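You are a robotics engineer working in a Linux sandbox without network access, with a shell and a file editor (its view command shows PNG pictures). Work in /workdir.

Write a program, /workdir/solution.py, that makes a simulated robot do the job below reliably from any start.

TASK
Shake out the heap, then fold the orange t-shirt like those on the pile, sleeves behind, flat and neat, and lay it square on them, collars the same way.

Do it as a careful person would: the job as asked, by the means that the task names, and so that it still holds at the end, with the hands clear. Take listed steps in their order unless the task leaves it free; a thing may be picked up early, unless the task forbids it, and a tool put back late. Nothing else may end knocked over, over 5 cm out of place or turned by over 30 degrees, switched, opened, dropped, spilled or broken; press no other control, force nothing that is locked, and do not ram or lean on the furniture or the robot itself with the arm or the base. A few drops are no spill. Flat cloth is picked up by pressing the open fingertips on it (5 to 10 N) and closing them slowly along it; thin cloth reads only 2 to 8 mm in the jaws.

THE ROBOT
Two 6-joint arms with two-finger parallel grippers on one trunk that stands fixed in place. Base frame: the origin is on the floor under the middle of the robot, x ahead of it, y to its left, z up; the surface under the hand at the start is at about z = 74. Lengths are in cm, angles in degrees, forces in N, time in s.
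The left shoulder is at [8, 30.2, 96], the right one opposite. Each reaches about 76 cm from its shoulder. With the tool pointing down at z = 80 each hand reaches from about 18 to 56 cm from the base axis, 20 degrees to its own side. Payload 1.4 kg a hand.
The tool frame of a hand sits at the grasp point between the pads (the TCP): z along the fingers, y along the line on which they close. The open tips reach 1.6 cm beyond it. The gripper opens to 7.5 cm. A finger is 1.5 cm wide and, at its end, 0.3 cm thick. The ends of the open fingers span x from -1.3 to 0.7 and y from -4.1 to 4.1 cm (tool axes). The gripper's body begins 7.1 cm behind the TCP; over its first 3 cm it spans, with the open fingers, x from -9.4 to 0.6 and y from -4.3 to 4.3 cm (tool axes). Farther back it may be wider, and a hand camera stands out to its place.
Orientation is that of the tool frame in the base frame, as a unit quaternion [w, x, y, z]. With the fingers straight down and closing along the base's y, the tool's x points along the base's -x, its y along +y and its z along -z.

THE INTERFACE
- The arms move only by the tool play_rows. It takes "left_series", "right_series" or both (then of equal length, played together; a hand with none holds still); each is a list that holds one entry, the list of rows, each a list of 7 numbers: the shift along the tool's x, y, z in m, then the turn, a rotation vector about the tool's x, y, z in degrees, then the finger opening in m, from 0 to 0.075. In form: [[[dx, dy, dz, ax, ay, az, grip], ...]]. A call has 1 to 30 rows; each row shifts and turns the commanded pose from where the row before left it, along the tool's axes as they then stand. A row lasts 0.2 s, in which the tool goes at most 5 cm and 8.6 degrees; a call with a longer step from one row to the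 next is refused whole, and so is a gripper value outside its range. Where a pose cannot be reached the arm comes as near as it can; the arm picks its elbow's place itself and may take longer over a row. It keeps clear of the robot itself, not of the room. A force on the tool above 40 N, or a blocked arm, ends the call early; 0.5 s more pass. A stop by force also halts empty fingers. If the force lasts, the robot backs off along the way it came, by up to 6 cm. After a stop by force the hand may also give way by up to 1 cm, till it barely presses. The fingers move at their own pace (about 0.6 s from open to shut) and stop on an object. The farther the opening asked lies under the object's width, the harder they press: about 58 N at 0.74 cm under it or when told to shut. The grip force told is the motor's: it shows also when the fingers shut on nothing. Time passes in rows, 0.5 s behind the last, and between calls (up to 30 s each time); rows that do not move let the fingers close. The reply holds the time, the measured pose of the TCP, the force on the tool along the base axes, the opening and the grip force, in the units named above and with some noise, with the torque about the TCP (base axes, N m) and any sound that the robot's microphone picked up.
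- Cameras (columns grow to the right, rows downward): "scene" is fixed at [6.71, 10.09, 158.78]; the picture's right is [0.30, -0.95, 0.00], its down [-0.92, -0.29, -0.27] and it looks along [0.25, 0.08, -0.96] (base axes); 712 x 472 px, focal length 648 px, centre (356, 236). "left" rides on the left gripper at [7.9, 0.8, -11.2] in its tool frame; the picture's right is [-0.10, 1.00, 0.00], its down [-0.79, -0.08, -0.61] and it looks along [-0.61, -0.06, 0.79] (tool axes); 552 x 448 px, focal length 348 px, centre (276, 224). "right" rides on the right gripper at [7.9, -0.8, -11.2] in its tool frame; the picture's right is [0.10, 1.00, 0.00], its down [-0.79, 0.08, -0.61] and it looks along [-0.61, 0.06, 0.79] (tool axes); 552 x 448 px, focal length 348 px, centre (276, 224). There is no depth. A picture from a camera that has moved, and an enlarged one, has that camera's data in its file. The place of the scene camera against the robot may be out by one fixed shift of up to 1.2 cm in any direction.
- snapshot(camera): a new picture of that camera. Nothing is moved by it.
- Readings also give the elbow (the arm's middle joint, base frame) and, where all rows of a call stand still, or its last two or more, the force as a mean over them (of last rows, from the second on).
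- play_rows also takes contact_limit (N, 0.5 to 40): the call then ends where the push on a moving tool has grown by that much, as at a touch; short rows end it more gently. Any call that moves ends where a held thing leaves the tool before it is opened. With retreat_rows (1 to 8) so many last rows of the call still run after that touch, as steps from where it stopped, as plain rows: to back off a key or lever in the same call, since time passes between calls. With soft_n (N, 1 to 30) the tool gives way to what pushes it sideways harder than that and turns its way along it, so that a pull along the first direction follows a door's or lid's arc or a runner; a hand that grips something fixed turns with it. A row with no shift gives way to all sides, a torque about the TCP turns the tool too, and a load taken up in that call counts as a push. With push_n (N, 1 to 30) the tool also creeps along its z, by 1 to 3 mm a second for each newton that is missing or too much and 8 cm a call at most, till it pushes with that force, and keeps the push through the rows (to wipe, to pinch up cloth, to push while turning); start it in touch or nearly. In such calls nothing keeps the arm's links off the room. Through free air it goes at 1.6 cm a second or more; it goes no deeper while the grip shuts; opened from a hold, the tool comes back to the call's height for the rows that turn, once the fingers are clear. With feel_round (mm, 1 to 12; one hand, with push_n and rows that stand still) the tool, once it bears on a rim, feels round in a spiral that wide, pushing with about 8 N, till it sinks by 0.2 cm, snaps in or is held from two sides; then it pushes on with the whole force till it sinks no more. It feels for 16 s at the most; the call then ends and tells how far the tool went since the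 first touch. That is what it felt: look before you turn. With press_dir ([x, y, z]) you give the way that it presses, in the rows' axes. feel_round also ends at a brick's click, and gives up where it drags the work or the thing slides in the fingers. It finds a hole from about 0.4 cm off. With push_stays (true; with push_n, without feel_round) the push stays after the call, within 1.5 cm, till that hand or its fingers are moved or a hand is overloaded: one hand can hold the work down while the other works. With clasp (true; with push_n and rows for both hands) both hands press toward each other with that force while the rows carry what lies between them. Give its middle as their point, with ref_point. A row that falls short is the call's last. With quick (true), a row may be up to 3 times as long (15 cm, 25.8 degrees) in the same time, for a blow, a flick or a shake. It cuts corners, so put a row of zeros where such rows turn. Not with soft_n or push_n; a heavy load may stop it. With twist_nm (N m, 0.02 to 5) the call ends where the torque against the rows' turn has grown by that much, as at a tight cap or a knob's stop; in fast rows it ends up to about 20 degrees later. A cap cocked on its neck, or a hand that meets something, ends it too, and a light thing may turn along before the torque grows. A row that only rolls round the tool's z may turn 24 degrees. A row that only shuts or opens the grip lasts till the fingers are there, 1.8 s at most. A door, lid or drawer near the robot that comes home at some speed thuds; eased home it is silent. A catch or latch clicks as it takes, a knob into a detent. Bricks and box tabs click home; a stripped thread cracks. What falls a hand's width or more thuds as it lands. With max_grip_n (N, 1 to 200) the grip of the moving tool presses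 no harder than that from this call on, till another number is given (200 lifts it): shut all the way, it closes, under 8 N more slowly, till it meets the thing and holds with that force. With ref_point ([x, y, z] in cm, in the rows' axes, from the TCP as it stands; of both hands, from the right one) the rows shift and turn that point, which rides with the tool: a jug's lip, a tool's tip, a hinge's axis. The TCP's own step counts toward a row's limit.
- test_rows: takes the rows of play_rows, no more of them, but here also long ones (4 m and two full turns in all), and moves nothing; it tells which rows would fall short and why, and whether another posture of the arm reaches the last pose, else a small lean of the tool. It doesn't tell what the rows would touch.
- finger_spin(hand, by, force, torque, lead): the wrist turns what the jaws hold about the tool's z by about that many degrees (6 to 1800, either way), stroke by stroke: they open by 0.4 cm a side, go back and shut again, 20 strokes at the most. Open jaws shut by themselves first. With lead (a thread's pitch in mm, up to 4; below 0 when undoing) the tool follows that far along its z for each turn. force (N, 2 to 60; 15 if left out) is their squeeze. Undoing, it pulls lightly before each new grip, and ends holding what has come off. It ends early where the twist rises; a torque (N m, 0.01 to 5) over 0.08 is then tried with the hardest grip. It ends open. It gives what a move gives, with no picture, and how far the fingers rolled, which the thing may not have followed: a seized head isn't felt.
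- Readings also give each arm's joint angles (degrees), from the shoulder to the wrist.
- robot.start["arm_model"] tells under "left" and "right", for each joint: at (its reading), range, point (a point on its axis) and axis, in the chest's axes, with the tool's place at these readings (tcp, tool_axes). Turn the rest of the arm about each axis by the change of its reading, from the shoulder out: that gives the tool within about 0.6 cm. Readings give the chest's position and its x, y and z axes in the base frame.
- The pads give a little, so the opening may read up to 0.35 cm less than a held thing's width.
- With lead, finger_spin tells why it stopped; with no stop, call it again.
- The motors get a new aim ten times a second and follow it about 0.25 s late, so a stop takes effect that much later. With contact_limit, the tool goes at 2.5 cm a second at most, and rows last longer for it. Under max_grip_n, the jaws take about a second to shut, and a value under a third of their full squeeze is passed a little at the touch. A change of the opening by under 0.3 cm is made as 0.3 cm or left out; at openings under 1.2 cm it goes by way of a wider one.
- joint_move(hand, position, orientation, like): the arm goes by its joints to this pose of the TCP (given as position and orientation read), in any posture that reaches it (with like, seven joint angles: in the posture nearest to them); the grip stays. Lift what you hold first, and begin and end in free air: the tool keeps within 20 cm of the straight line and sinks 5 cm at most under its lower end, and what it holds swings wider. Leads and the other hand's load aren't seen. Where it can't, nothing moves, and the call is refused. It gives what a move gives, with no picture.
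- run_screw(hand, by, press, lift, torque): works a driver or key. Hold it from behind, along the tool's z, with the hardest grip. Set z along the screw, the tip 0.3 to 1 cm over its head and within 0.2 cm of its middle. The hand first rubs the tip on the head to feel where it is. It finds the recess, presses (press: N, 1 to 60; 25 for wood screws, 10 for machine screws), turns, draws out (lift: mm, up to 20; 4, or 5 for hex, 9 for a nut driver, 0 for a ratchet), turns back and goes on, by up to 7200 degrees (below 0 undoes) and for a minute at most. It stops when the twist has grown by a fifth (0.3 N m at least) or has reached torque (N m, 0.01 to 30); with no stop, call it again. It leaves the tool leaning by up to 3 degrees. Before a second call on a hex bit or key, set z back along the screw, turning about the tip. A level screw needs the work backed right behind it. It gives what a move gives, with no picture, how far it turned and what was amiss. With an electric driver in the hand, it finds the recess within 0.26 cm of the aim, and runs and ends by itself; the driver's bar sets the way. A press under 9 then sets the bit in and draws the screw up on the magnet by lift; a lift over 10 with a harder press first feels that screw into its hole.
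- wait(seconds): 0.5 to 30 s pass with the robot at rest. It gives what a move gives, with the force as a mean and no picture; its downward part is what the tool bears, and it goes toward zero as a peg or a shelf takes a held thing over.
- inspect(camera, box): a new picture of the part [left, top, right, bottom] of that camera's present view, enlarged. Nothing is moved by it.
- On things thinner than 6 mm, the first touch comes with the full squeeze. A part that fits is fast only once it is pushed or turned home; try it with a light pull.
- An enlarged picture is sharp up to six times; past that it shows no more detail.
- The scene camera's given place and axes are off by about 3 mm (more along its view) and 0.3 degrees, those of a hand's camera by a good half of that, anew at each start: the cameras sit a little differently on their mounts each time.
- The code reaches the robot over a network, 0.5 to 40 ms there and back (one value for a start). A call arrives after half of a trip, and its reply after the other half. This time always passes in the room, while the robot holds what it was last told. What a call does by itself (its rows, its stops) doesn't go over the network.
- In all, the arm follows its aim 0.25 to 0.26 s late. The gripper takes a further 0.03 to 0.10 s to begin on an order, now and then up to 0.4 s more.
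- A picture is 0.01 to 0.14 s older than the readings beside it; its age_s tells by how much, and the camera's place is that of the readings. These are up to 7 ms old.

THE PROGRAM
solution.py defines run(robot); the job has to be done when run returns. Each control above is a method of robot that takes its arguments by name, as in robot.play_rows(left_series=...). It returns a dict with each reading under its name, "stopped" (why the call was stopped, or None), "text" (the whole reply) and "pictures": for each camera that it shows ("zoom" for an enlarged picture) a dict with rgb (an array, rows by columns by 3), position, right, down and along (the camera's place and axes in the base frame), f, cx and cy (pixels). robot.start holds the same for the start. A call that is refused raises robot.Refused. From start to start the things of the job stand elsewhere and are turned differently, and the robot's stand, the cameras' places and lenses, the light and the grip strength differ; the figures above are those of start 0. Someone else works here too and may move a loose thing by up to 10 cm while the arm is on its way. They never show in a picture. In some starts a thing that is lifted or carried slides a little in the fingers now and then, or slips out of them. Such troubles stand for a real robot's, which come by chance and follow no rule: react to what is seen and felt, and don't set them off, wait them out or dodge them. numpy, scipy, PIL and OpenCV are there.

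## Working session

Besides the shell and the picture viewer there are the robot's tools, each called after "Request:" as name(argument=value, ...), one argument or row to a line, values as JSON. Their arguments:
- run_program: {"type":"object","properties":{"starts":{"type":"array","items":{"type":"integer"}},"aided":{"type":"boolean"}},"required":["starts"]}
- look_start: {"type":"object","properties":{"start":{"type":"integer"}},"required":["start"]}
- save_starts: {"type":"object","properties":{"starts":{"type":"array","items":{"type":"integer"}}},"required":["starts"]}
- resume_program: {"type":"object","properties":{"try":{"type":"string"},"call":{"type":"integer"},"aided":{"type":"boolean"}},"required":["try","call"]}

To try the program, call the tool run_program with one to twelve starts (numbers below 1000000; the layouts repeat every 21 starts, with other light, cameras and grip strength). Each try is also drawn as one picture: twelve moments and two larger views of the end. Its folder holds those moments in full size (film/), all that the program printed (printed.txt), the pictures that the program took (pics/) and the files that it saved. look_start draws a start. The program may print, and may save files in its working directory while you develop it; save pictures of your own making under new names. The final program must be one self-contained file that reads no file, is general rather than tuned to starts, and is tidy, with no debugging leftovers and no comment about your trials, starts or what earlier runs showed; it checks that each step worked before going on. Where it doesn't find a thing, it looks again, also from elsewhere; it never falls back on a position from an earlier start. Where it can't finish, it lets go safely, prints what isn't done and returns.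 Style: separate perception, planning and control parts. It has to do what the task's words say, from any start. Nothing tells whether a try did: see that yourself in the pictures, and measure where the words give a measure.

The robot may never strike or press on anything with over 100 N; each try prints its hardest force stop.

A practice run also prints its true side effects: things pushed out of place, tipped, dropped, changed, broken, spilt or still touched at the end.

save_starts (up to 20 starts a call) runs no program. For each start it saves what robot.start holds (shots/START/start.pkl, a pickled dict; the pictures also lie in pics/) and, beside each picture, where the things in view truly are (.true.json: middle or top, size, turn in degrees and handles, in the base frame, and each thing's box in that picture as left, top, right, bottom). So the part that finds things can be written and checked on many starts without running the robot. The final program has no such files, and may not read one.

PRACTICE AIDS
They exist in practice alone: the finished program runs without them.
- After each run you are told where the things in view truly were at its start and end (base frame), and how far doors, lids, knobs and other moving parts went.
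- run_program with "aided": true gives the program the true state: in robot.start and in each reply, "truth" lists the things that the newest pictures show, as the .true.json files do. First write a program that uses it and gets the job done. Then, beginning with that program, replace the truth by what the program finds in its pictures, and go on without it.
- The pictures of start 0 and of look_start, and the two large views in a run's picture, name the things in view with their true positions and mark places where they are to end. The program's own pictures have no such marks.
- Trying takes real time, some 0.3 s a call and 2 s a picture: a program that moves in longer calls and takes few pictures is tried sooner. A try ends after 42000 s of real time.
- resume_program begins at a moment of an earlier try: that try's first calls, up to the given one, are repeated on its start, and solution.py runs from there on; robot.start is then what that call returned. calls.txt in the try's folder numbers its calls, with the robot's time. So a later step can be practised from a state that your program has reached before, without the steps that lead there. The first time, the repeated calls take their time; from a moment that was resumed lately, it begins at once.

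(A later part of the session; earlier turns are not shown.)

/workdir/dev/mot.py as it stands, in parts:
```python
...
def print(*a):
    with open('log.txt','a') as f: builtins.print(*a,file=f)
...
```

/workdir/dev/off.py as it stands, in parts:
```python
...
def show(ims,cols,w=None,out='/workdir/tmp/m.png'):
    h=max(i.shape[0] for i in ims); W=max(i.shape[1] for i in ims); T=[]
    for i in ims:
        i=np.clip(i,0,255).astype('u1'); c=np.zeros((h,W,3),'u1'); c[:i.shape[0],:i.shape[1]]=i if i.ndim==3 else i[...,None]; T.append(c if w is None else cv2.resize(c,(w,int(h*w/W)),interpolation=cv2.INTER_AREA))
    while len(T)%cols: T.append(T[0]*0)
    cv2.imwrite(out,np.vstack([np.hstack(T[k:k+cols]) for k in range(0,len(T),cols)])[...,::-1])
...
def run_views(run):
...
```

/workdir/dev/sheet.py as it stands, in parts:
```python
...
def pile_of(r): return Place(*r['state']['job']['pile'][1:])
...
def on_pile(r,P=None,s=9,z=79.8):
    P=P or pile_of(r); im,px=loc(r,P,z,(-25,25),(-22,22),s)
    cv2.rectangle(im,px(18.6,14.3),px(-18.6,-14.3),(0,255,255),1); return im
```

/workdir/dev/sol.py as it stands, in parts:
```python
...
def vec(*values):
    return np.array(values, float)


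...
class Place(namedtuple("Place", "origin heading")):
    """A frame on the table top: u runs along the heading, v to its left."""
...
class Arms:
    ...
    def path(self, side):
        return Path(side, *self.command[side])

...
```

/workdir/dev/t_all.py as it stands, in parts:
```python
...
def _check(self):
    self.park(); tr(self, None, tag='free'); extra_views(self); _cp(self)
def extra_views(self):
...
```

```bash
cd /workdir; cat dev/brief.py; python3 dev/brief.py 052 88 89 90 93 94 97 100 | cut -c1-230
```

```text
"python3 dev/brief.py RUNPREFIX [starts] : the gist of logs"
import sys,glob,re
for d in sorted(glob.glob(f'/workdir/runs/{sys.argv[1]}_start*'),key=lambda d:int(d.split('start')[1])):
    if sys.argv[2:] and d.split('start')[1] not in sys.argv[2:]: continue
    out=[]; t=''; seen=set()
    for l in open(d+'/log.txt'):
        m=re.search(r' t=([\d.]+)',l)
        if l.startswith('#'):
            if m: t=m.group(1).split('.')[0]
            if 'whip<fling' in l: out.append(f'FLING@{t}')
            if 'carry<turn_round' in l and not out[-1].startswith('TURN'): out.append(f'TURN@{t}')
            if 'whip<shake' in l: out.append('shake')
            continue
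        w=l.split()
        if not w: continue
        l=' '.join(w).replace('array','').replace('np.float64','')
        if w[0]=='taut': out.append(f'S{float(w[2]):.0f}')
        elif w[0]=='landed': out.append(f'l{float(w[1]):.0f}')
        elif w[0]=='hem': out.append('hem-' if w[1]=='None' else f'HEM{w[-1]}')
        elif w[0]=='hover': out.append(w[1].upper())
        elif w[0] in('spread','half','TROUBLE','TIME','CRASH','push','LOCAL','packet','laid','side','anchored') and w[1]!='cost': out.append(f'\n    @{t} '+l[:230].replace('a move ended early: ','')+';')
        elif w[0]=='WARN' and l[:30] not in seen: seen.add(l[:30]); out.append('['+l[5:70]+']')
        elif 'Error' in l: out.append(l)
    print('==',d.split('start')[1],' '.join(out))
== 88 R shake L shake R S68 l13 l3 hem- R S64 l-0 HEM0.71 L R S40 FLING@107 
    @119 spread (21.0,16.3,-4.5) None None; L shake R S69 l2 hem- L S64 l1 HEM0.64 L R S44 FLING@195 
    @207 spread (20.8,15.8,6.2) None [44.5 2.1]; L shake R S74 l8 hem- L S66 l2 HEM0.25 L R S46 FLING@284 
    @296 spread (21.7,15.7,1.8) 47.19 [46.7 -0.3]; L R 
    @319 half (35.0,37.1,-37.0) 37.12 -23.61 24.16 -36.0 16.62 -0.33; 
    @321 push [-15. -15.5 0. 1. 17. ] (51.2,-26.1,-39.4) 0.19; 
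    @343 half (35.0,37.1,-37.0) 37.13 -23.61 24.16 -35.99 16.61 -0.33; L R 
    @371 LOCAL laid own [[6.6, 4.0], [3.9, -14.1], [3.0, -4.3], [1.7, 1.2], [14.4, 1.7]] box [[12.8, -12.6], [11.2, 15.5], [-21.7, 12.4], [-19.5, -14.5]] 0.32 84.6; 
    @371 laid [-2.6 -1. 5.5]; 
    @386 LOCAL laid own [[6.8, 2.8], [4.3, -13.5], [5.4, -3.7], [1.5, 1.3], [16.5, 1.0]] box [[12.8, -14.4], [15.4, 13.0], [-20.2, 15.1], [-18.3, -12.7]] 0.32 85.2; 
    @386 laid [-0.9 -0.4 0.5]; 
    @391 LOCAL free own [[6.8, 2.8], [4.4, -13.5], [5.4, -3.7], [1.5, 1.3], [16.5, 1.1]] box [[14.6, -13.5], [15.5, 13.1], [-20.2, 15.2], [-17.9, -14.1]] 0.33 84.3; 
    @406 packet [-1.1 -0.3] 8.5 [ 0.4 -0.7] 2.51; 
    @413 push [-15. 15.5 0. -1. 17. ] (45.6,-35.6,-12.3) 0.56; 
    @434 LOCAL end own [[5.4, 2.1], [2.4, -14.1], [3.8, -4.4], [-0.1, 0.7], [15.0, 0.2]] box [[12.9, -14.4], [14.2, 12.3], [-21.5, 15.2], [-19.9, -14.2]] 0.33 84.2;
== 89 R shake L shake R S69 l0 hem- L S66 l1 HEM0.21 L R S45 FLING@101 
    @110 spread (23.2,16.1,-0.4) 46.15 None; L shake R R S60 l4 hem- R S74 l3 hem- L S62 l1 HEM0.67 L R S38 shake R S75 l5 hem- L S67 l0 HEM0.35 L R S45 FLING@275 
    @283 spread (22.9,16.8,2.3) 46.21 [47. -0.9]; L R 
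    @306 half (35.2,36.9,-40.6) 36.41 -24.04 23.77 -40.1 16.23 1.53; 
    @309 push [-15. -15.5 0. 1. 21. ] (47.2,-17.8,-17.1) 0.43; 
    @334 half (35.2,36.9,-40.6) 36.41 -24.0 23.8 -40.11 16.16 1.49; L R 
    @362 LOCAL laid own [[10.8, 8.7], [2.3, -6.0], [2.2, 1.3], [2.1, -1.1], [15.8, -0.3]] box [[18.0, -8.2], [12.1, 15.9], [-19.2, 13.1], [-18.5, -14.0]] 0.31 83.3; 
    @362 laid [-0. -1.3 2.5]; 
    @367 LOCAL free own [[10.9, 8.7], [2.2, -6.0], [2.2, 1.4], [2.1, -1.1], [15.9, -0.4]] box [[18.0, -8.2], [12.1, 15.9], [-19.2, 13.2], [-18.3, -14.9]] 0.32 83.2; 
    @381 packet [-0.4 -1.1] 4.0 [-0.9 -0.7] 4.26; 
    @388 push [-11.2 15.5 0. -1. 17. ] (46.6,-31.2,9.4) 0.12; 
    @411 LOCAL end own [[10.9, 9.0], [2.0, -5.5], [2.2, 1.8], [2.0, -0.7], [15.8, -0.1]] box [[-18.5, -14.0], [18.0, -8.0], [12.3, 16.1], [-19.1, 14.0]] 0.32 83.2;
== 90 R shake L shake R S77 l3 hem- L S63 l3 HEM0.66 L R S40 FLING@100 
    @112 spread (21.4,13.8,2.1) 44.96 [46.8 -0.7]; L R 
    @138 half (35.8,36.4,-38.9) 35.27 -23.84 21.08 -40.91 15.41 -0.91; 
    @143 push [-15. -15.5 0. 1. 17. ] (54.1,-24.2,-34.0) 0.31; 
    @167 half (35.8,36.4,-38.8) 35.27 -23.73 21.07 -40.83 15.41 -0.91; L R [clearance press_and_close<pinch<take_side_line 1.1] L [clearance carry<take_side_line<lay_on_pile 0.7] 
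    @205 LOCAL laid own [[6.8, 6.5], [6.4, -7.1], [1.2, -1.7], [-0.8, 4.1], [13.7, -1.1]] box [[13.7, -12.2], [10.1, 14.5], [-22.4, 13.1], [-16.4, -13.0]] 0.3 84.7; 
    @205 laid [-2.5 -1.8 0. ]; 
    @220 LOCAL laid own [[8.8, 13.8], [9.0, -4.6], [6.0, 1.0], [-1.0, 5.9], [17.1, 1.0]] box [[16.6, -10.7], [13.6, 16.5], [-19.9, 18.7], [-13.8, -11.0]] 0.32 84.4; 
    @220 laid [0.8 0.7 0. ]; 
    @225 LOCAL free own [[8.8, 14.0], [8.9, -4.6], [6.0, 1.0], [-0.9, 5.9], [17.1, 1.1]] box [[16.8, -11.0], [13.6, 16.6], [-19.9, 18.7], [-15.2, -11.1]] 0.33 83.5; 
    @239 packet [0.4 0.9] 1.0 [0. 0.8] 0.09; 
    @245 push [-15. 15.5 0. -1. 17. ] (49.8,-34.1,-8.9) 0.12; 
    @267 LOCAL end own [[7.9, 13.9], [7.6, -4.6], [4.9, 0.9], [-2.0, 6.0], [16.0, 0.9]] box [[15.4, -11.3], [12.8, 16.4], [-20.4, 18.4], [-16.6, -10.6]] 0.33 83.5;
== 93 R shake L shake R S65 l16 l3 hem- L S53 l1 HEM0.34 L R S44 FLING@109 
    @118 spread (21.9,15.3,3.6) 45.48 [46. -1.8]; L R 
    @144 half (35.4,36.7,-35.1) 36.52 -22.77 24.31 -37.63 15.81 -1.43; 
    @150 push [-15. -15.5 0. 1. 13. ] (53.6,-28.6,-37.8) 3.38; 
    @172 half (35.4,36.7,-35.2) 36.43 -22.73 23.9 -37.74 15.81 -1.43; L R 
    @202 LOCAL laid own [[6.3, 3.4], [5.6, -9.3], [2.9, -0.3], [1.1, 5.8], [13.6, 0.5]] box [[13.6, -11.8], [10.0, 14.2], [-22.6, 13.5], [-17.1, -15.8]] 0.31 84.2; 
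    @202 laid [0. 0. 0.]; 
    @207 LOCAL free own [[6.3, 3.4], [5.6, -9.3], [2.9, -0.3], [1.1, 5.8], [13.5, 0.6]] box [[13.7, -11.8], [10.0, 14.3], [-22.6, 13.5], [-17.9, -16.3]] 0.32 83.1; 
    @224 packet [inf 0.] 3.5 [-0.8 0.9] 1.35; 
    @224 TROUBLE job the shirt does not lie square on the pile; 
    @231 push [-11.2 15.5 0. -1. 13. ] (48.6,-36.2,-16.9) 1.02; 
    @250 LOCAL end own [[6.2, 3.2], [5.4, -9.6], [2.8, -0.5], [0.9, 5.6], [13.4, 0.4]] box [[13.6, -12.1], [9.9, 14.1], [-22.6, 13.5], [-18.0, -16.6]] 0.31 83.1;
== 94 R shake L shake R S61 l8 hem- R S73 l3 hem- L S61 l4 HEM0.48 L R S43 FLING@129 
    @140 spread (23.8,15.6,0.2) 45.9 [47.7 -1.3]; L R 
    @167 half (36.0,36.3,-38.8) 37.07 -23.55 24.75 -36.32 16.32 -1.23; 
    @174 push [-15. -15.5 0. 1. 19. ] (57.1,-15.3,-7.3) 19.68; 
    @193 push [-15. -15.5 0. 1. 3.5] (56.3,-13.4,-10.6) 18.17; 
    @215 half (36.0,36.3,-38.8) 36.93 -23.61 24.75 -36.77 16.31 -1.23; L R 
    @241 LOCAL laid own [[7.1, 6.4], [4.4, -9.2], [2.2, 0.4], [-2.9, 0.4], [12.2, 1.6]] box [[12.2, -14.0], [9.0, 15.5], [-21.9, 12.7], [-19.9, -13.6]] 0.3 84.0; 
    @241 laid [-3.6 -1.8 8.5]; 
    @256 LOCAL laid own [[9.1, 7.2], [6.7, -8.5], [6.1, 1.4], [-3.5, 2.8], [15.2, 1.3]] box [[13.4, -14.3], [13.4, 15.5], [-16.3, 19.9], [-18.4, -10.2]] 0.31 84.4; 
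    @256 laid [-0.1 -0. -2.5]; 
    @261 LOCAL free own [[9.1, 7.2], [6.5, -8.1], [6.1, 1.4], [-3.6, 2.9], [15.2, 1.5]] box [[13.3, -14.4], [13.4, 15.6], [-16.4, 19.8], [-18.1, -11.5]] 0.32 84.1; 
    @277 packet [-0.4 0.2] 23.25 [-0. 0.4] 1.12; 
    @277 TROUBLE job the shirt does not lie square on the pile; 
    @284 push [-15. 15.5 0. -1. 21. ] (57.6,-27.3,21.1) 0.53; 
    @308 LOCAL end own [[8.7, 8.1], [7.4, -7.5], [6.3, 1.9], [-3.6, 2.6], [15.2, 2.7]] box [[-16.8, -13.0], [14.6, -13.2], [12.2, 16.7], [-17.1, 17.7]] 0.32 84.0;
== 97 R shake L shake R S68 l14 l6 hem- L S55 l-1 hem- R S71 l4 hem- L S64 l3 HEM0.35 L R S46 FLING@153 
    @164 spread (22.0,15.5,2.4) 47.46 None; L shake R S66 l4 hem- R S73 l2 hem- L S60 l4 HEM0.42 L R S44 FLING@261 
    @273 spread (22.0,15.1,5.6) 46.66 [45.8 -0.8]; L R 
    @299 half (35.8,36.4,-34.0) 36.09 -21.69 25.28 -30.53 15.24 -1.89; 
    @304 push [-15. -15.5 0. 1. 19. ] (44.0,-19.8,-17.5) 0.37; 
    @324 half (35.8,36.4,-34.0) 36.09 -21.72 25.28 -31.03 15.24 -1.89; L R [clearance carry<take_side_line<lay_on_pile 1.9] 
    @351 LOCAL laid own [[10.8, -1.3], [6.5, -14.9], [4.1, -4.0], [2.2, 0.3], [16.1, 1.1]] box [[12.9, -14.1], [14.4, 11.2], [-19.9, 9.4], [-20.2, -14.2]] 0.3 83.7; 
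    @351 laid [-1.3 -1.8 5. ]; 
    @366 LOCAL laid own [[10.8, -1.0], [6.5, -13.8], [4.2, -2.7], [1.6, -0.3], [17.1, 1.1]] box [[12.9, -14.0], [15.7, 10.7], [-18.7, 12.4], [-19.1, -13.6]] 0.3 83.6; 
    @366 laid [-1. -0.9 3. ]; 
    @371 LOCAL free own [[10.8, -0.9], [6.5, -13.9], [4.2, -2.7], [1.6, -0.3], [17.3, 1.2]] box [[13.4, -14.2], [16.1, 10.3], [-18.6, 12.5], [-18.8, -15.0]] 0.31 83.5; 
    @385 packet [-0.8 -0.6] 0.0 [-0.1 -2.1] -1.27; 
    @391 push [-15. 15.5 0. -1. 17. ] (43.8,-31.3,6.8) 0.76; 
    @411 LOCAL end own [[10.5, -0.6], [6.6, -13.7], [3.9, -2.6], [1.2, -0.3], [16.8, 1.6]] box [[-18.7, -15.9], [13.3, -13.9], [15.4, 10.7], [-19.3, 11.9]] 0.31 83.5;
== 100 R shake L shake R S68 l2 hem- R S66 l-2 hem- L S66 l0 HEM0.74 L R S40 FLING@124 
    @130 spread (21.8,16.7,-0.1) 46.65 [44.7 -0.2]; L R 
    @152 half (35.2,36.9,-38.4) 37.57 -24.38 24.08 -37.4 16.31 0.1; 
    @155 push [-15. -15.5 0. 1. 25. ] (48.5,-15.5,-15.5) 3.28; 
    @179 half (35.3,36.9,-38.4) 37.75 -24.39 24.07 -37.39 16.31 0.1; L R 
    @206 LOCAL laid own [[7.2, 6.0], [5.2, -10.8], [2.8, -0.7], [-1.1, 3.1], [15.1, 2.0]] box [[13.0, -12.7], [12.5, 14.3], [-21.4, 13.2], [-19.9, -13.8]] 0.31 83.3; 
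    @206 laid [-1. -1.5 8. ]; 
    @221 LOCAL laid own [[7.4, 5.2], [4.1, -12.1], [3.7, -1.6], [-1.7, 2.4], [15.0, 0.3]] box [[10.5, -14.0], [13.9, 13.8], [-19.1, 17.2], [-21.0, -11.2]] 0.31 83.8; 
    @221 laid [-0.6 -0.9 -5. ]; 
    @236 LOCAL laid own [[8.8, 15.2], [6.2, -9.8], [4.4, 1.0], [0.8, 7.7], [17.0, 3.2]] box [[13.3, -11.5], [13.7, 17.8], [-19.7, 18.1], [-18.9, -11.1]] 0.33 84.3; 
    @236 laid [0.1 0.7 0. ]; [clearance let_go<lay_on_pile<fold 1.4] 
    @241 LOCAL free own [[8.9, 15.2], [6.3, -9.7], [4.4, 1.0], [0.8, 7.7], [16.9, 3.1]] box [[13.3, -11.6], [13.8, 17.9], [-19.0, 19.1], [-18.6, -11.3]] 0.34 84.2; 
    @256 packet [-0.2 1.1] 0.0 [-0.3 1.8] -0.85; 
    @262 push [-15. 15.5 0. -1. 25. ] (48.5,-32.0,19.6) 0.7; 
    @285 LOCAL end own [[8.6, 14.5], [5.0, -10.4], [3.6, 0.3], [0.1, 7.2], [16.0, 2.1]] box [[-19.9, -11.3], [12.0, -12.5], [13.5, 16.9], [-19.4, 17.8]] 0.34 84.2;
```

```bash
cd /workdir; cat tmp/pk.py; cat dev/off.py; cat dev/sheet.py
```

```text
import sys; sys.path.insert(0,'/workdir/dev')
from sheet import *
ims=[]
for run in sys.argv[1:]:
    R=run_views(run)
    rs=[r for r in R if r['camera']=='scene' and not r['zoom'] and ('check' in r['who'] or '_check' in r['who'])]
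    if not rs: continue
    r=rs[0]
    T=[x for x in r['truth'] if x['name'].startswith('folded') and x['centre'][2]>77]
    P=Place(vec(*T[0]['centre'][:2]),T[0]['yaw']+90) if T else pile_of(r)
    im=on_pile(r,P,s=10,z=80.5); cv2.putText(im,run.split('start')[1],(4,14),0,.5,(255,255,255),1); ims.append(im)
show(ims,min(3,len(ims)))
import sys,json,glob,pickle,os,time; sys.path.insert(0,'/workdir/dev')
from sol import *
np.set_printoptions(suppress=True,precision=1,linewidth=200)
CAM={LEFT:(vec(7.9,.8,-11.2),np.array([[-.1,.995,0],[-.79,-.08,-.61],[-.61,-.06,.79]])),RIGHT:(vec(7.9,-.8,-11.2),np.array([[.1,.995,0],[-.79,.08,-.61],[-.61,.06,.79]]))}
def load(f):
    j=json.load(open(f[:-4]+'.json')); j['rgb']=cv2.imread(f)[...,::-1].copy(); return j
def view(f,gap=0.0,side=None,wood=None):
    p=load(f); side=side or next((a for a in SIDES if f.endswith(a+'.png')),None)
    if side is None: return View(p,None,wood)
    A=np.array([p['right'],p['down'],p['along']]); U,_,V=np.linalg.svd(A.T@CAM[side][1]); F=U@V
    return View(p,(vec(*p['position'])-F@CAM[side][0],F,gap),wood)
def paint(v):
    c=v.cloth[...,None]*vec(255,80,0)+v.wood[...,None]*vec(60,160,60)+v.grey[...,None]*vec(110,110,130)
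    return np.clip(c,0,255).astype('u1')
def show(ims,cols,w=None,out='/workdir/tmp/m.png'):
    h=max(i.shape[0] for i in ims); W=max(i.shape[1] for i in ims); T=[]
    for i in ims:
        i=np.clip(i,0,255).astype('u1'); c=np.zeros((h,W,3),'u1'); c[:i.shape[0],:i.shape[1]]=i if i.ndim==3 else i[...,None]; T.append(c if w is None else cv2.resize(c,(w,int(h*w/W)),interpolation=cv2.INTER_AREA))
    while len(T)%cols: T.append(T[0]*0)
    cv2.imwrite(out,np.vstack([np.hstack(T[k:k+cols]) for k in range(0,len(T),cols)])[...,::-1])
def truth(s):
    "things by name for a layout"
    out={}
    for k in (s,s%21,s%21+21):
        for f in sorted(glob.glob(f'/workdir/shots/{k}/pics/*.true.json')):
            for t in json.load(open(f))['things']:
                n=t['name']+(' low' if t['name'].startswith('folded') and t['centre'][2]<77 else ''); out.setdefault(n,t)
    return out
def true_pile(s):
    T=truth(s); t=T.get('folded orange t-shirt') or T.get('shirt board')
    return None if t is None else Place(vec(*t['centre'][:2]),t['yaw']+90)
def true_pile(s):
    T=truth(s); t=T.get('folded orange t-shirt') or T.get('shirt board')
    for f in [] if t else glob.glob('/workdir/runs/030_start*/data.pkl'):
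        if int(f.split('start')[1].split('/')[0])%21==s%21:
            for e in pickle.load(open(f,'rb')):
                if e[0]=='truth':
                    for x in e[2] or []:
                        if x['name'].startswith('folded') and x['centre'][2]>77: t=t or x
    return None if t is None else Place(vec(*t['centre'][:2]),t['yaw']+90)
def run_views(run):
    "the Views of a dev run, with their records"
    out=[]
    R=pickle.load(open(f'/workdir/runs/{run}/views.pkl','rb')); F=sorted(glob.glob(f'/workdir/runs/{run}/pics/*.png'))
    for r,f in zip(R,F[len(F)-len(R):]):
        assert f.endswith(('zoom' if r['zoom'] else r['camera'])+'.png'),f
        r['load']=(lambda f=f,r=r,wood='run': View(load(f),r['hand'],r['wood'] if isinstance(wood,str) else wood)); r['file']=f; out.append(r)
    return out
"python3 dev/sheet.py WHO RUN... : top views of the scene pictures taken in WHO"
from off import *
def ortho(v,z=74.6,x=(12,95),y=(-30,62),s=3.3):
    P=at_height(np.stack(np.meshgrid(np.arange(x[1],x[0],-1/s),np.arange(y[1],y[0],-1/s),indexing='ij'),-1),z)
    im=np.ascontiguousarray(v.sample(v.rgb,P).clip(0,255).astype('u1'))
    return im,(lambda p:(int(round((y[1]-p[1])*s)),int(round((x[1]-p[0])*s))))
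def shirt_truth(r): return next((t for t in r['truth'] or [] if t['name']=='orange t-shirt'),None)
def groups(run,who):
    R=run_views(run); out=[]
    for k,r in enumerate(R):
        if r['camera']=='scene' and not r['zoom'] and any(w in r['who'] for w in who.split(',')):
            out.append([r]+([R[k+1]] if k+1<len(R) and R[k+1]['zoom'] else []))
    return out
def pile_of(r): return Place(*r['state']['job']['pile'][1:])
if __name__=='__main__':
    ims=[]
    for run in sys.argv[2:]:
        for g in groups(run,sys.argv[1]):
            V=[r['load']() for r in g]; im,px=ortho(V[0]); t=shirt_truth(g[0])
            try:
                o=Outline(V,pile_of(g[0]))
                for p in o.rim[::3]: cv2.circle(im,px(p),0,(0,255,255),-1)
            except Trouble: pass
            if t:
                for k,c in enumerate(t['own_corners']+[t['neck']]):
                    q=V[0].through(vec(*c)[None],74.6)[0]; cv2.circle(im,px(q),3,[(0,0,255),(0,160,255),(0,160,0),(0,255,0),(255,255,255)][k],-1)
            cv2.putText(im,run.split('start')[1]+' #%d'%g[0]['call'],(4,14),0,.5,(255,255,255),1); ims.append(im)
    show(ims,min(6,len(ims)))
def loc(r,P,z,u=(-8,42),w=(-32,32),s=9):
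    v=r['load'](); raw=load(r['file'])['rgb']
    G=np.stack(np.meshgrid(np.arange(u[1],u[0],-1/s),np.arange(w[1],w[0],-1/s),indexing='ij'),-1)
    im=np.ascontiguousarray(v.sample(np.float32(raw),at_height(P.origin+G@P.axes,z)).clip(0,255).astype('u1'))
    return im,(lambda a,b:(int(round((w[1]-b)*s)),int(round((u[1]-a)*s))))
def on_pile(r,P=None,s=9,z=79.8):
    P=P or pile_of(r); im,px=loc(r,P,z,(-25,25),(-22,22),s)
    cv2.rectangle(im,px(18.6,14.3),px(-18.6,-14.3),(0,255,255),1); return im
```

```bash
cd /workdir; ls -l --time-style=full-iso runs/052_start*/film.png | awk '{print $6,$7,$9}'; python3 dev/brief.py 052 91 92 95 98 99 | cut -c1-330
```

```text
1970-01-01 00:00:00.000000000 runs/052_start100/film.png
1970-01-01 00:00:00.000000000 runs/052_start88/film.png
1970-01-01 00:00:00.000000000 runs/052_start89/film.png
1970-01-01 00:00:00.000000000 runs/052_start90/film.png
1970-01-01 00:00:00.000000000 runs/052_start91/film.png
1970-01-01 00:00:00.000000000 runs/052_start92/film.png
1970-01-01 00:00:00.000000000 runs/052_start93/film.png
1970-01-01 00:00:00.000000000 runs/052_start94/film.png
1970-01-01 00:00:00.000000000 runs/052_start95/film.png
1970-01-01 00:00:00.000000000 runs/052_start97/film.png
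1970-01-01 00:00:00.000000000 runs/052_start98/film.png
1970-01-01 00:00:00.000000000 runs/052_start99/film.png
== 91 R shake L shake R S65 l1 hem- L S68 l0 HEM0.34 L R S43 FLING@103 
    @115 spread (21.8,15.5,0.2) 47.15 None; L shake R S67 l10 hem- L S67 l14 l3 hem- L S69 l12 hem- L shake R S71 l5 hem- L S67 l15 l2 hem- L S68 l17 l4 hem- L shake R S68 
    @331 TIME UP;
== 92 R shake L shake R S68 l0 hem- L S67 l2 HEM0.31 L R S45 FLING@103 
    @116 spread (22.0,16.5,0.7) 46.16 None; L shake R S65 l3 hem- L S71 l10 hem- L S65 l14 l1 hem- L shake R S70 l12 hem- L S49 l4 hem- R S67 l0 hem- R S67 l2 HEM0.31 L R S46 FLING@329 
    @331 TIME UP;
== 95 R shake L shake R S66 l9 hem- L S67 l2 HEM0.4 L R S40 FLING@116 
    @129 spread (21.9,15.8,1.8) 45.44 None; L shake R S65 l18 l4 hem- L S59 l4 HEM0.5 L R S41 FLING@223 
    @235 spread (21.2,16.5,-2.3) 46.46 [46.6 -0.8]; L R 
    @262 TROUBLE job the print does not show on the folded shirt; 
    @266 LOCAL end own [[14.4, 76.2], [-2.6, 35.1], [-12.8, 37.9], [15.2, 77.6], [12.4, 50.9]] box [[-1.0, 35.0], [18.3, 81.3], [-6.9, 89.6], [-29.8, 47.3]] 0.51 78.1;
== 98 R shake L shake R S68 l1 hem- R S58 l0 hem- R S58 l11 hem- L S64 l-0 HEM0.35 L R S43 FLING@147 
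    @153 spread (21.8,15.9,-1.2) 45.66 None; L shake R S65 l9 hem- L S71 l8 hem- L S69 l8 hem- L shake R S70 l7 hem- R 
    @271 TROUBLE hem stopped in row 3 (right hand): the force on the tool passed its limit at 43 N (the readings are from after the stop); the commanded pose is now the measured one; 
    @275 anchored right [-0.4 -0.1 0.5] 1.18; shake R S67 l18 l7 hem- R S55 
    @330 TIME UP;
== 99 R shake L shake R S68 l29 l12 hem- L S49 l2 hem- R S70 l4 hem- L S58 l6 HEM0.74 L R S37 shake R S69 l14 l5 hem- L S57 l7 hem- L S59 l18 l3 hem- L shake R S69 l8 hem- L S48 l4 hem- R S68 l3 hem- R 
    @333 TIME UP;
```

```bash
cd /workdir; cat > tmp/pk2.py <<'EOF'
import sys; sys.path.insert(0,'/workdir/dev')
from sheet import *
ims=[]
for run in sys.argv[1:]:
    R=run_views(run)
    rs=[r for r in R if 'extra_views' in r['who'] and not r['zoom']]
    sc=[r for r in R if r['camera']=='scene' and not r['zoom'] and ('_check' in r['who'])]
    if not rs: continue
    T=[x for r in rs+sc for x in r['truth'] if x['name'].startswith('folded') and x['centre'][2]>77]
    P=Place(vec(*T[0]['centre'][:2]),T[0]['yaw']+90) if T else pile_of(rs[0])
    for r in sc[:1]+rs[1:2]:
        im=on_pile(r,P,s=8,z=80.5); cv2.putText(im,run.split('start')[1]+r['camera'][0],(4,14),0,.5,(255,255,255),1); ims.append(im)
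show(ims,min(5,len(ims)) if len(ims)!=14 else 4)
EOF
rm -f tmp/m.png; python3 tmp/pk2.py 052_start{88,89,90,93,94,97,100}
```

```text
(no output)
```

View /workdir/tmp/m.png

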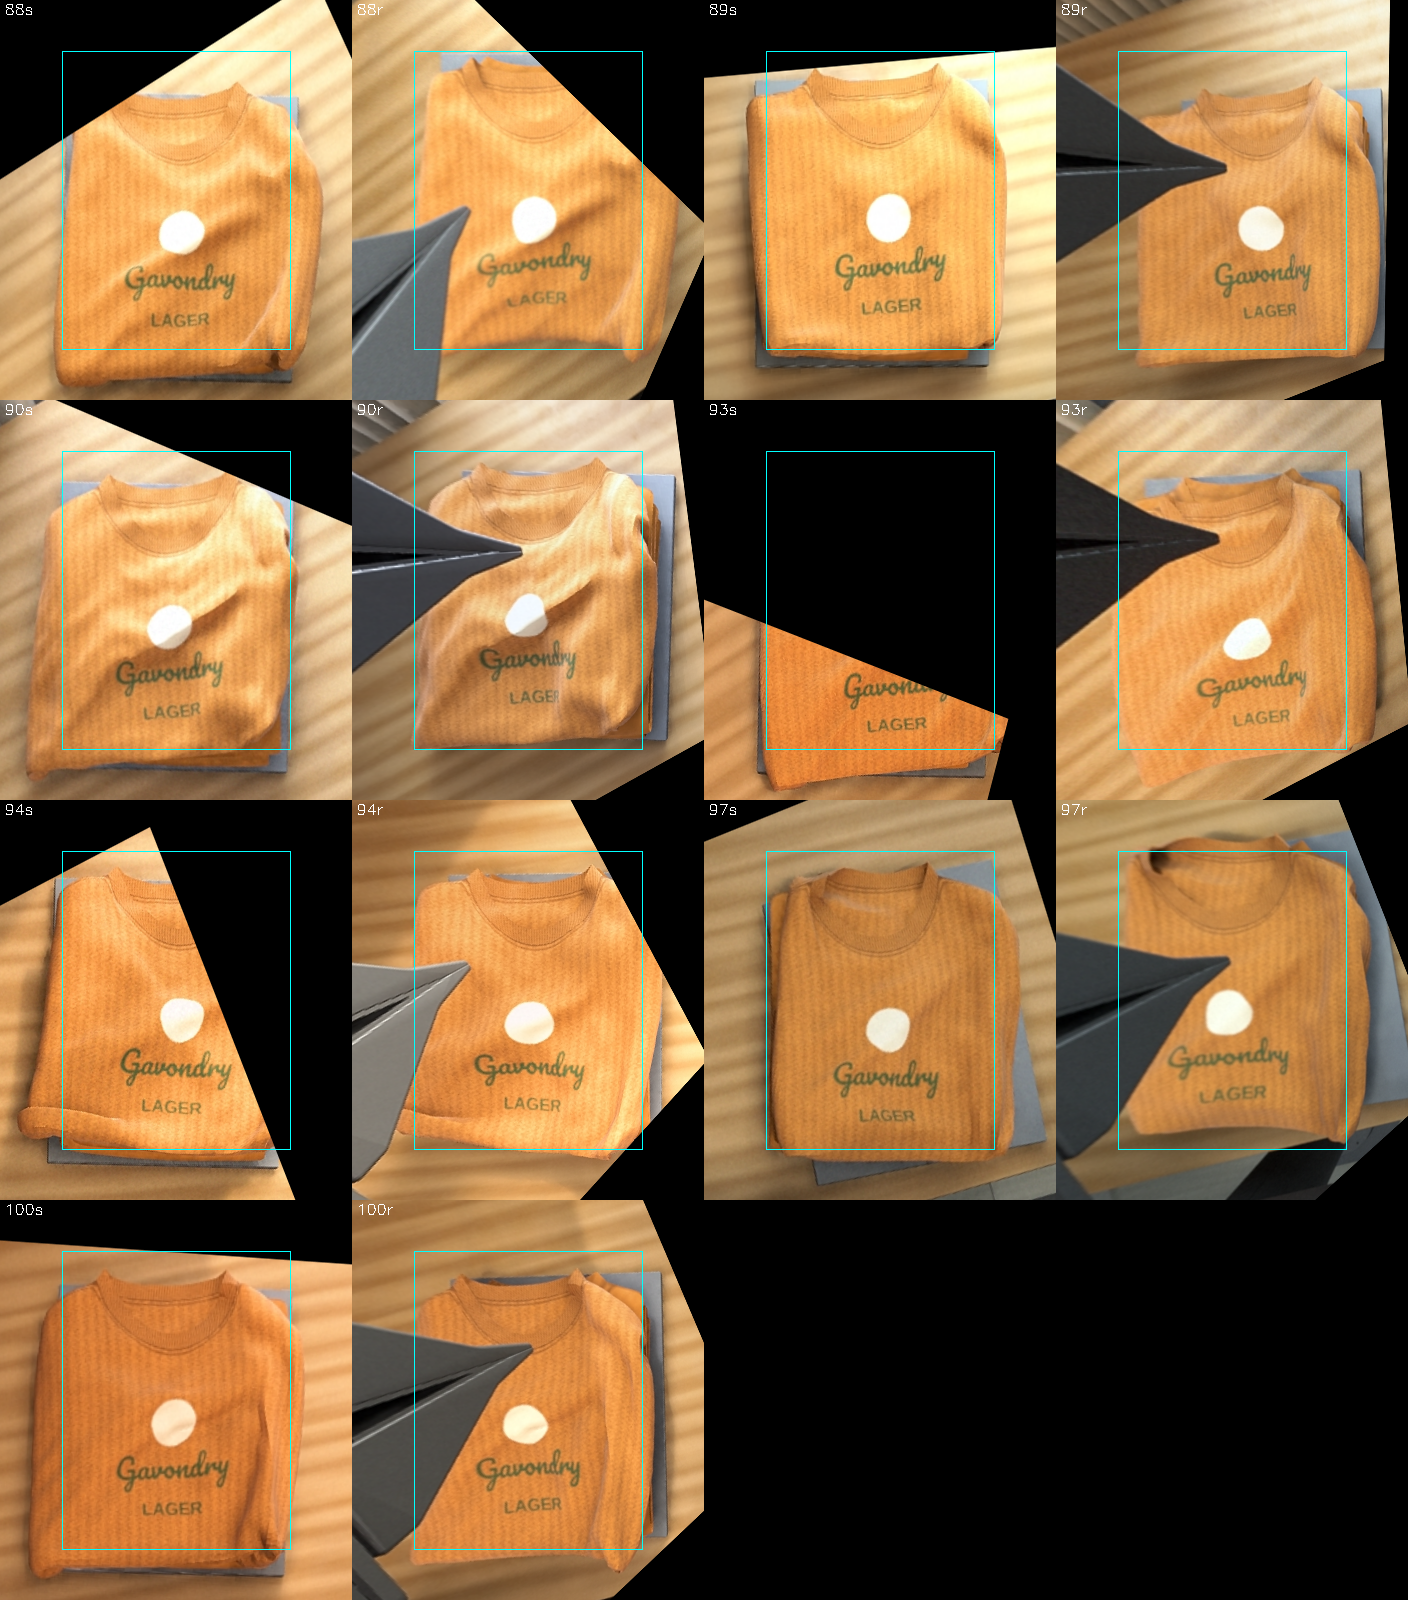

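```bash
cd /workdir; for d in runs/052_start*; do echo -n "$(basename $d) "; grep -o '\] [0-9]*s t=' $d/log.txt | grep -o '[0-9]*' | awk '{s+=$1; if($1>m)m=$1} END {printf "%d min (max call %d s); ", s/60, m}'; done; echo; ls -l --time-style=full-iso runs/052_start88/ | head -12; for s in 88 89 90 93 94 97 100; do echo == $s; grep -E "hover|press_and_close|ridge|take_side_line<lay|LOCAL|carry<lay_on_pile" runs/052_start$s/log.txt | awk '/take_side_line/{f=1} f' | grep -v "LOCAL" | cut -c1-250 | head -6; done
```

```text
052_start100 72 min (max call 179 s); 052_start88 91 min (max call 170 s); 052_start89 89 min (max call 174 s); 052_start90 67 min (max call 208 s); 052_start91 87 min (max call 170 s); 052_start92 85 min (max call 179 s); 052_start93 56 min (max call 145 s); 052_start94 73 min (max call 199 s); 052_start95 68 min (max call 167 s); 052_start97 89 min (max call 134 s); 052_start98 86 min (max call 164 s); 052_start99 93 min (max call 161 s); 
total 1796
-rw-r--r-- 1 agent agent    5961 1970-01-01 00:00:00.000000000 +0000 calls.txt
-rw-r--r-- 1 agent agent   80385 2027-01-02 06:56:13.878939636 +0000 ck.pkl
drwxr-xr-x 2 agent agent    4096 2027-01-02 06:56:47.906940880 +0000 film
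-rw-r--r-- 1 agent agent 1432578 1970-01-01 00:00:00.000000000 +0000 film.png
-rw-r--r-- 1 agent agent   44013 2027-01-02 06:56:14.385763704 +0000 log.txt
drwxr-xr-x 2 agent agent   12288 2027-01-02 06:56:14.347965557 +0000 pics
-rw-r--r-- 1 agent agent       0 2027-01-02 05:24:25.938738326 +0000 printed.txt
-rw-r--r-- 1 agent agent   90990 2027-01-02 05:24:25.651751991 +0000 solution.py
-rw-r--r-- 1 agent agent  152778 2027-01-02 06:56:14.378939655 +0000 views.pkl
== 88
#227 [press_and_close<pinch<take_side_line] 72s t=351.4 | l [27.4 24.1 76. ] e[ 1.1 -0.   0.6] 2d F[ 2 -1  8] g0.64 | r [44.5 10.2 76.4] e[2.5 2.6 5. ] 8d F[ 3  5 12] g0.67
   ridge Ridge(half=np.float64(11.239822095409265), twists=(np.float64(-85.08513943761494), np.float64(-52.98277191414357)))
#228 [carry<take_side_line<lay_on_pile] 57s t=355.3 | l [ 30.3  28.2 122.6] e[-0.2 -0.2 -0.8] 3d F[ 2  1 -4] g0.61 | r [ 48.1  15.3 120. ] e[-0.3  0.9 -2.7] 4d F[-2  1 -2] g0.64
#229 [carry<lay_on_pile<fold] 61s t=359.6 | l [ 39.3  -7.6 125.1] e[ 0.2  0.8 -0.9] 3d F[ 2 -1  0] g0.48 | r [ 55.2 -23.6 126. ] e[-0.5  0.8  0.1] 2d F[-6  2 -7] g0.64
#230 [carry<lay_on_pile<fold] 38s t=362.2 | l [ 28.7 -19.9 125. ] e[ 1.  0. -1.] 2d F[ 0  1 -5] g0.48 | r [ 46.5 -35.  125.3] e[-0.7  2.2 -0.9] 7d F[2 3 5] g0.64
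#231 [carry<lay_on_pile<fold] 104s t=368.9 | l [38.5 -8.7 99.6] e[ 0.7 -0.9  0.1] 3d F[ 6 -7  2] g0.48 | r [ 56.5 -24.2  98.1] e[-0.8  1.5 -1.2] 5d F[8 2 2] g0.64
== 89
#223 [press_and_close<pinch<take_side_line] 62s t=343.0 | l [27.3 26.1 75.9] e[ 1.4 -0.4  0.6] 2d F[1 1 7] g0.66 | r [44.4  9.8 75.9] e[2.  2.2 4.8] 7d F[-1 -1  9] g0.61
   ridge Ridge(half=np.float64(12.144591852204199), twists=(np.float64(-84.75746556575922), np.float64(-59.16314140304276)))
#224 [carry<take_side_line<lay_on_pile] 60s t=346.8 | l [ 30.7  30.1 122.3] e[-0.1 -0.4 -1.1] 3d F[ 0  2 -2] g0.62 | r [ 49.   15.1 118.6] e[ 0.   0.9 -4. ] 7d F[ 0  1 -2] g0.45
#225 [carry<lay_on_pile<fold] 47s t=350.2 | l [ 29.7  -5.9 126.3] e[0.2 0.8 0.1] 2d F[ 2  0 -1] g0.62 | r [ 51.9 -13.8 126. ] e[-0.6  0.9 -0. ] 2d F[-6  0 -8] g0.43
#226 [carry<lay_on_pile<fold] 30s t=352.7 | l [ 25.4 -20.5 126.1] e[1.8 1.  0.1] 3d F[3 2 0] g0.61 | r [ 48.9 -29.1 125.5] e[-1.   1.5 -0.5] 5d F[-6  3 -5] g0.43
#227 [carry<lay_on_pile<fold] 98s t=359.4 | l [ 29.9  -6.6 100.9] e[ 1.3 -0.3  1.2] 3d F[3 0 1] g0.59 | r [ 52.8 -14.8  97.6] e[-1.8  0.6 -1.8] 6d F[5 3 2] g0.42
== 90
WARN clearance press_and_close<pinch<take_side_line 1.1
#119 [press_and_close<pinch<take_side_line] 140s t=176.2 | l [28.6 24.9 76.1] e[2.8 0.1 1. ] 6d F[ 2 -1  4] g0.0 | r [42.9  9.4 76.3] e[2.7 2.1 4.9] 8d F[-2 -3 11] g0.59
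#121 [travel<hover<pinch] 41s t=179.0 | l [26.6 24.9 77.6] e[-0.9  0.1  0.2] 2d F[0 0 2] g6.98
   hover l [27.8 24. ] c49 yaw -70 lean 30 shift [-1.8  1.4]
#123 [press_and_close<pinch<take_side_line] 145s t=183.4 | l [30.8 23.3 76.4] e[ 3.9 -0.6  1.6] 9d F[1 0 6] g0.55
   ridge Ridge(half=np.float64(9.243455279622077), twists=(np.float64(-111.28280659290017), np.float64(-77.820523611026)))
== 93
#109 [press_and_close<pinch<take_side_line] 106s t=180.8 | l [28.2 24.5 76. ] e[ 3.  -0.1  0.7] 6d F[3 2 6] g0.54 | r [45.7  9.4 76.2] e[2.8 2.6 5.2] 9d F[ 2  4 11] g0.65
   ridge Ridge(half=np.float64(11.849793036518724), twists=(np.float64(-113.71303255359476), np.float64(-72.97747772356142)))
#110 [carry<take_side_line<lay_on_pile] 121s t=185.1 | l [ 30.2  28.4 122.6] e[-0.  -0.2 -0.8] 3d F[ 0  1 -2] g0.49 | r [ 48.9  13.4 119.6] e[ 0.2  0.3 -3.2] 5d F[ 0  1 -2] g0.44
#111 [carry<lay_on_pile<fold] 81s t=188.4 | l [ 40.4 -13.4 124.7] e[ 0.5 -0.1 -0.6] 1d F[-2  8 -3] g0.49 | r [ 59.2 -27.7 125.6] e[-0.2 -0.2 -0.1] 1d F[-7  1 -6] g0.42
#112 [carry<lay_on_pile<fold] 126s t=193.9 | l [ 35.2 -19.5 121.3] e[ 1.4 -0.6 -1.7] 3d F[ 6 -8  5] g0.48 | r [ 54.4 -35.  123.2] e[-0.7  1.3  0.1] 3d F[-4  3 -4] g0.42
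#113 [carry<lay_on_pile<fold] 145s t=200.5 | l [ 38.4 -14.7  97.6] e[ 1.1 -0.3  1.3] 3d F[1 0 1] g0.48 | r [ 58.5 -30.6  96.2] e[-0.5  1.1 -0.1] 3d F[2 1 1] g0.42
== 94
#137 [press_and_close<pinch<take_side_line] 87s t=223.2 | l [28.4 23.9 76.2] e[ 2.7 -0.4  0.9] 6d F[ 1 -1  7] g0.68 | r [45.9  7.5 76.1] e[2.4 1.6 4.8] 7d F[ 2  2 12] g0.68
   ridge Ridge(half=np.float64(12.16553752008729), twists=(np.float64(-114.95470798008276), np.float64(-74.99123984484777)))
#138 [carry<take_side_line<lay_on_pile] 74s t=227.1 | l [ 30.   27.  122.6] e[ 0.  -0.4 -0.9] 3d F[ 1  1 -3] g0.62 | r [ 49.5  12.2 120.8] e[ 0.2  0.5 -2. ] 3d F[-1  0 -3] g0.65
#139 [carry<lay_on_pile<fold] 48s t=230.0 | l [ 37.9  -3.6 125.8] e[ 0.4  0.8 -0.2] 2d F[ 2 -1  3] g0.6 | r [ 61.2 -10.6 124.5] e[-0.3 -0.1 -0.9] 2d F[-10   1  -5] g0.65
#140 [carry<lay_on_pile<fold] 41s t=232.6 | l [ 34.5 -18.8 123.2] e[1.3 1.  0.3] 3d F[3 1 0] g0.49 | r [ 59.4 -25.3 123.2] e[-1.1  1.   0.5] 4d F[-7  2 -3] g0.65
#141 [carry<lay_on_pile<fold] 124s t=239.3 | l [37.6 -5.9 99.5] e[ 1.4 -0.1  1.4] 4d F[4 1 1] g0.48 | r [ 62.1 -11.8  97.2] e[-0.9  0.6 -0.5] 4d F[1 1 1] g0.62
== 97
#199 [press_and_close<pinch<take_side_line] 69s t=332.5 | l [27.  22.3 75.6] e[1.3 0.1 0.3] 3d F[2 1 2] g0.42 | r [48.4  9.8 76.9] e[3.2 3.5 6.2] 11d F[ 3  5 11] g0.73
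   ridge Ridge(half=np.float64(12.745531662047846), twists=(np.float64(-105.54803152431904), np.float64(-71.31952922791083)))
WARN clearance carry<take_side_line<lay_on_pile 1.9
#200 [carry<take_side_line<lay_on_pile] 60s t=336.5 | l [ 29.5  26.2 122.5] e[-0.2 -0.7 -0.9] 2d F[-1 -2 -4] g0.38 | r [ 51.1  13.1 119.5] e[-0.3  0.7 -3.2] 5d F[-2  1 -2] g0.66
#201 [carry<lay_on_pile<fold] 36s t=339.2 | l [ 27.8  -7.5 125.3] e[ 0.1  1.  -0.9] 3d F[1 0 2] g0.38 | r [ 51.5 -17.2 126.7] e[-0.2  0.1  0.8] 1d F[-7  0 -7] g0.66
#202 [carry<lay_on_pile<fold] 25s t=341.8 | l [ 23.  -22.8 124.7] e[ 1.5  0.7 -1.2] 4d F[ 2  3 -3] g0.24 | r [ 49.  -32.3 125.5] e[-0.1  0.8 -0.5] 4d F[-1  1  0] g0.66
== 100
#114 [press_and_close<pinch<take_side_line] 107s t=187.6 | l [27.8 24.2 75.8] e[ 0.6 -0.9  0.5] 2d F[ 1 -1  6] g0.64 | r [45.9  9.8 76.2] e[2.2 2.7 5.1] 8d F[-1  2 10] g0.67
   ridge Ridge(half=np.float64(11.926777845934259), twists=(np.float64(-60.54695275729931), np.float64(-63.38848807678694)))
#115 [carry<take_side_line<lay_on_pile] 95s t=191.6 | l [ 30.3  28.8 122.6] e[ 0.  -0.3 -0.8] 3d F[-1 -2 -4] g0.62 | r [ 49.3  14.2 118.8] e[ 0.3  0.5 -3.8] 6d F[-1  0 -4] g0.62
#116 [carry<lay_on_pile<fold] 56s t=194.6 | l [ 31.1  -4.2 126.2] e[ 0.3  0.6 -0.1] 2d F[1 1 0] g0.59 | r [ 53.3 -12.5 125.7] e[-0.2  0.3 -0.2] 1d F[-7  1 -8] g0.62
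#117 [carry<lay_on_pile<fold] 44s t=197.1 | l [ 26.9 -18.7 126.3] e[1.7 0.8 0.3] 4d F[2 0 0] g0.5 | r [ 50.3 -27.  125.2] e[-0.6  1.3 -0.8] 5d F[-2  1 -2] g0.62
#118 [carry<lay_on_pile<fold] 132s t=203.8 | l [ 30.9  -5.  101. ] e[ 1.2 -0.6  1.2] 4d F[3 0 1] g0.48 | r [ 53.9 -12.6  97.6] e[-1.5  0.7 -1.8] 6d F[6 3 2] g0.62
```

```bash
cd /workdir/dev; rm -f ../tmp/m.png; python3 sheet.py lay_away 052_start91 052_start92 052_start99; python3 -c "
import cv2; im=cv2.imread('/workdir/tmp/m.png'); print(im.shape)"
```

```text
(1644, 1824, 3)
```

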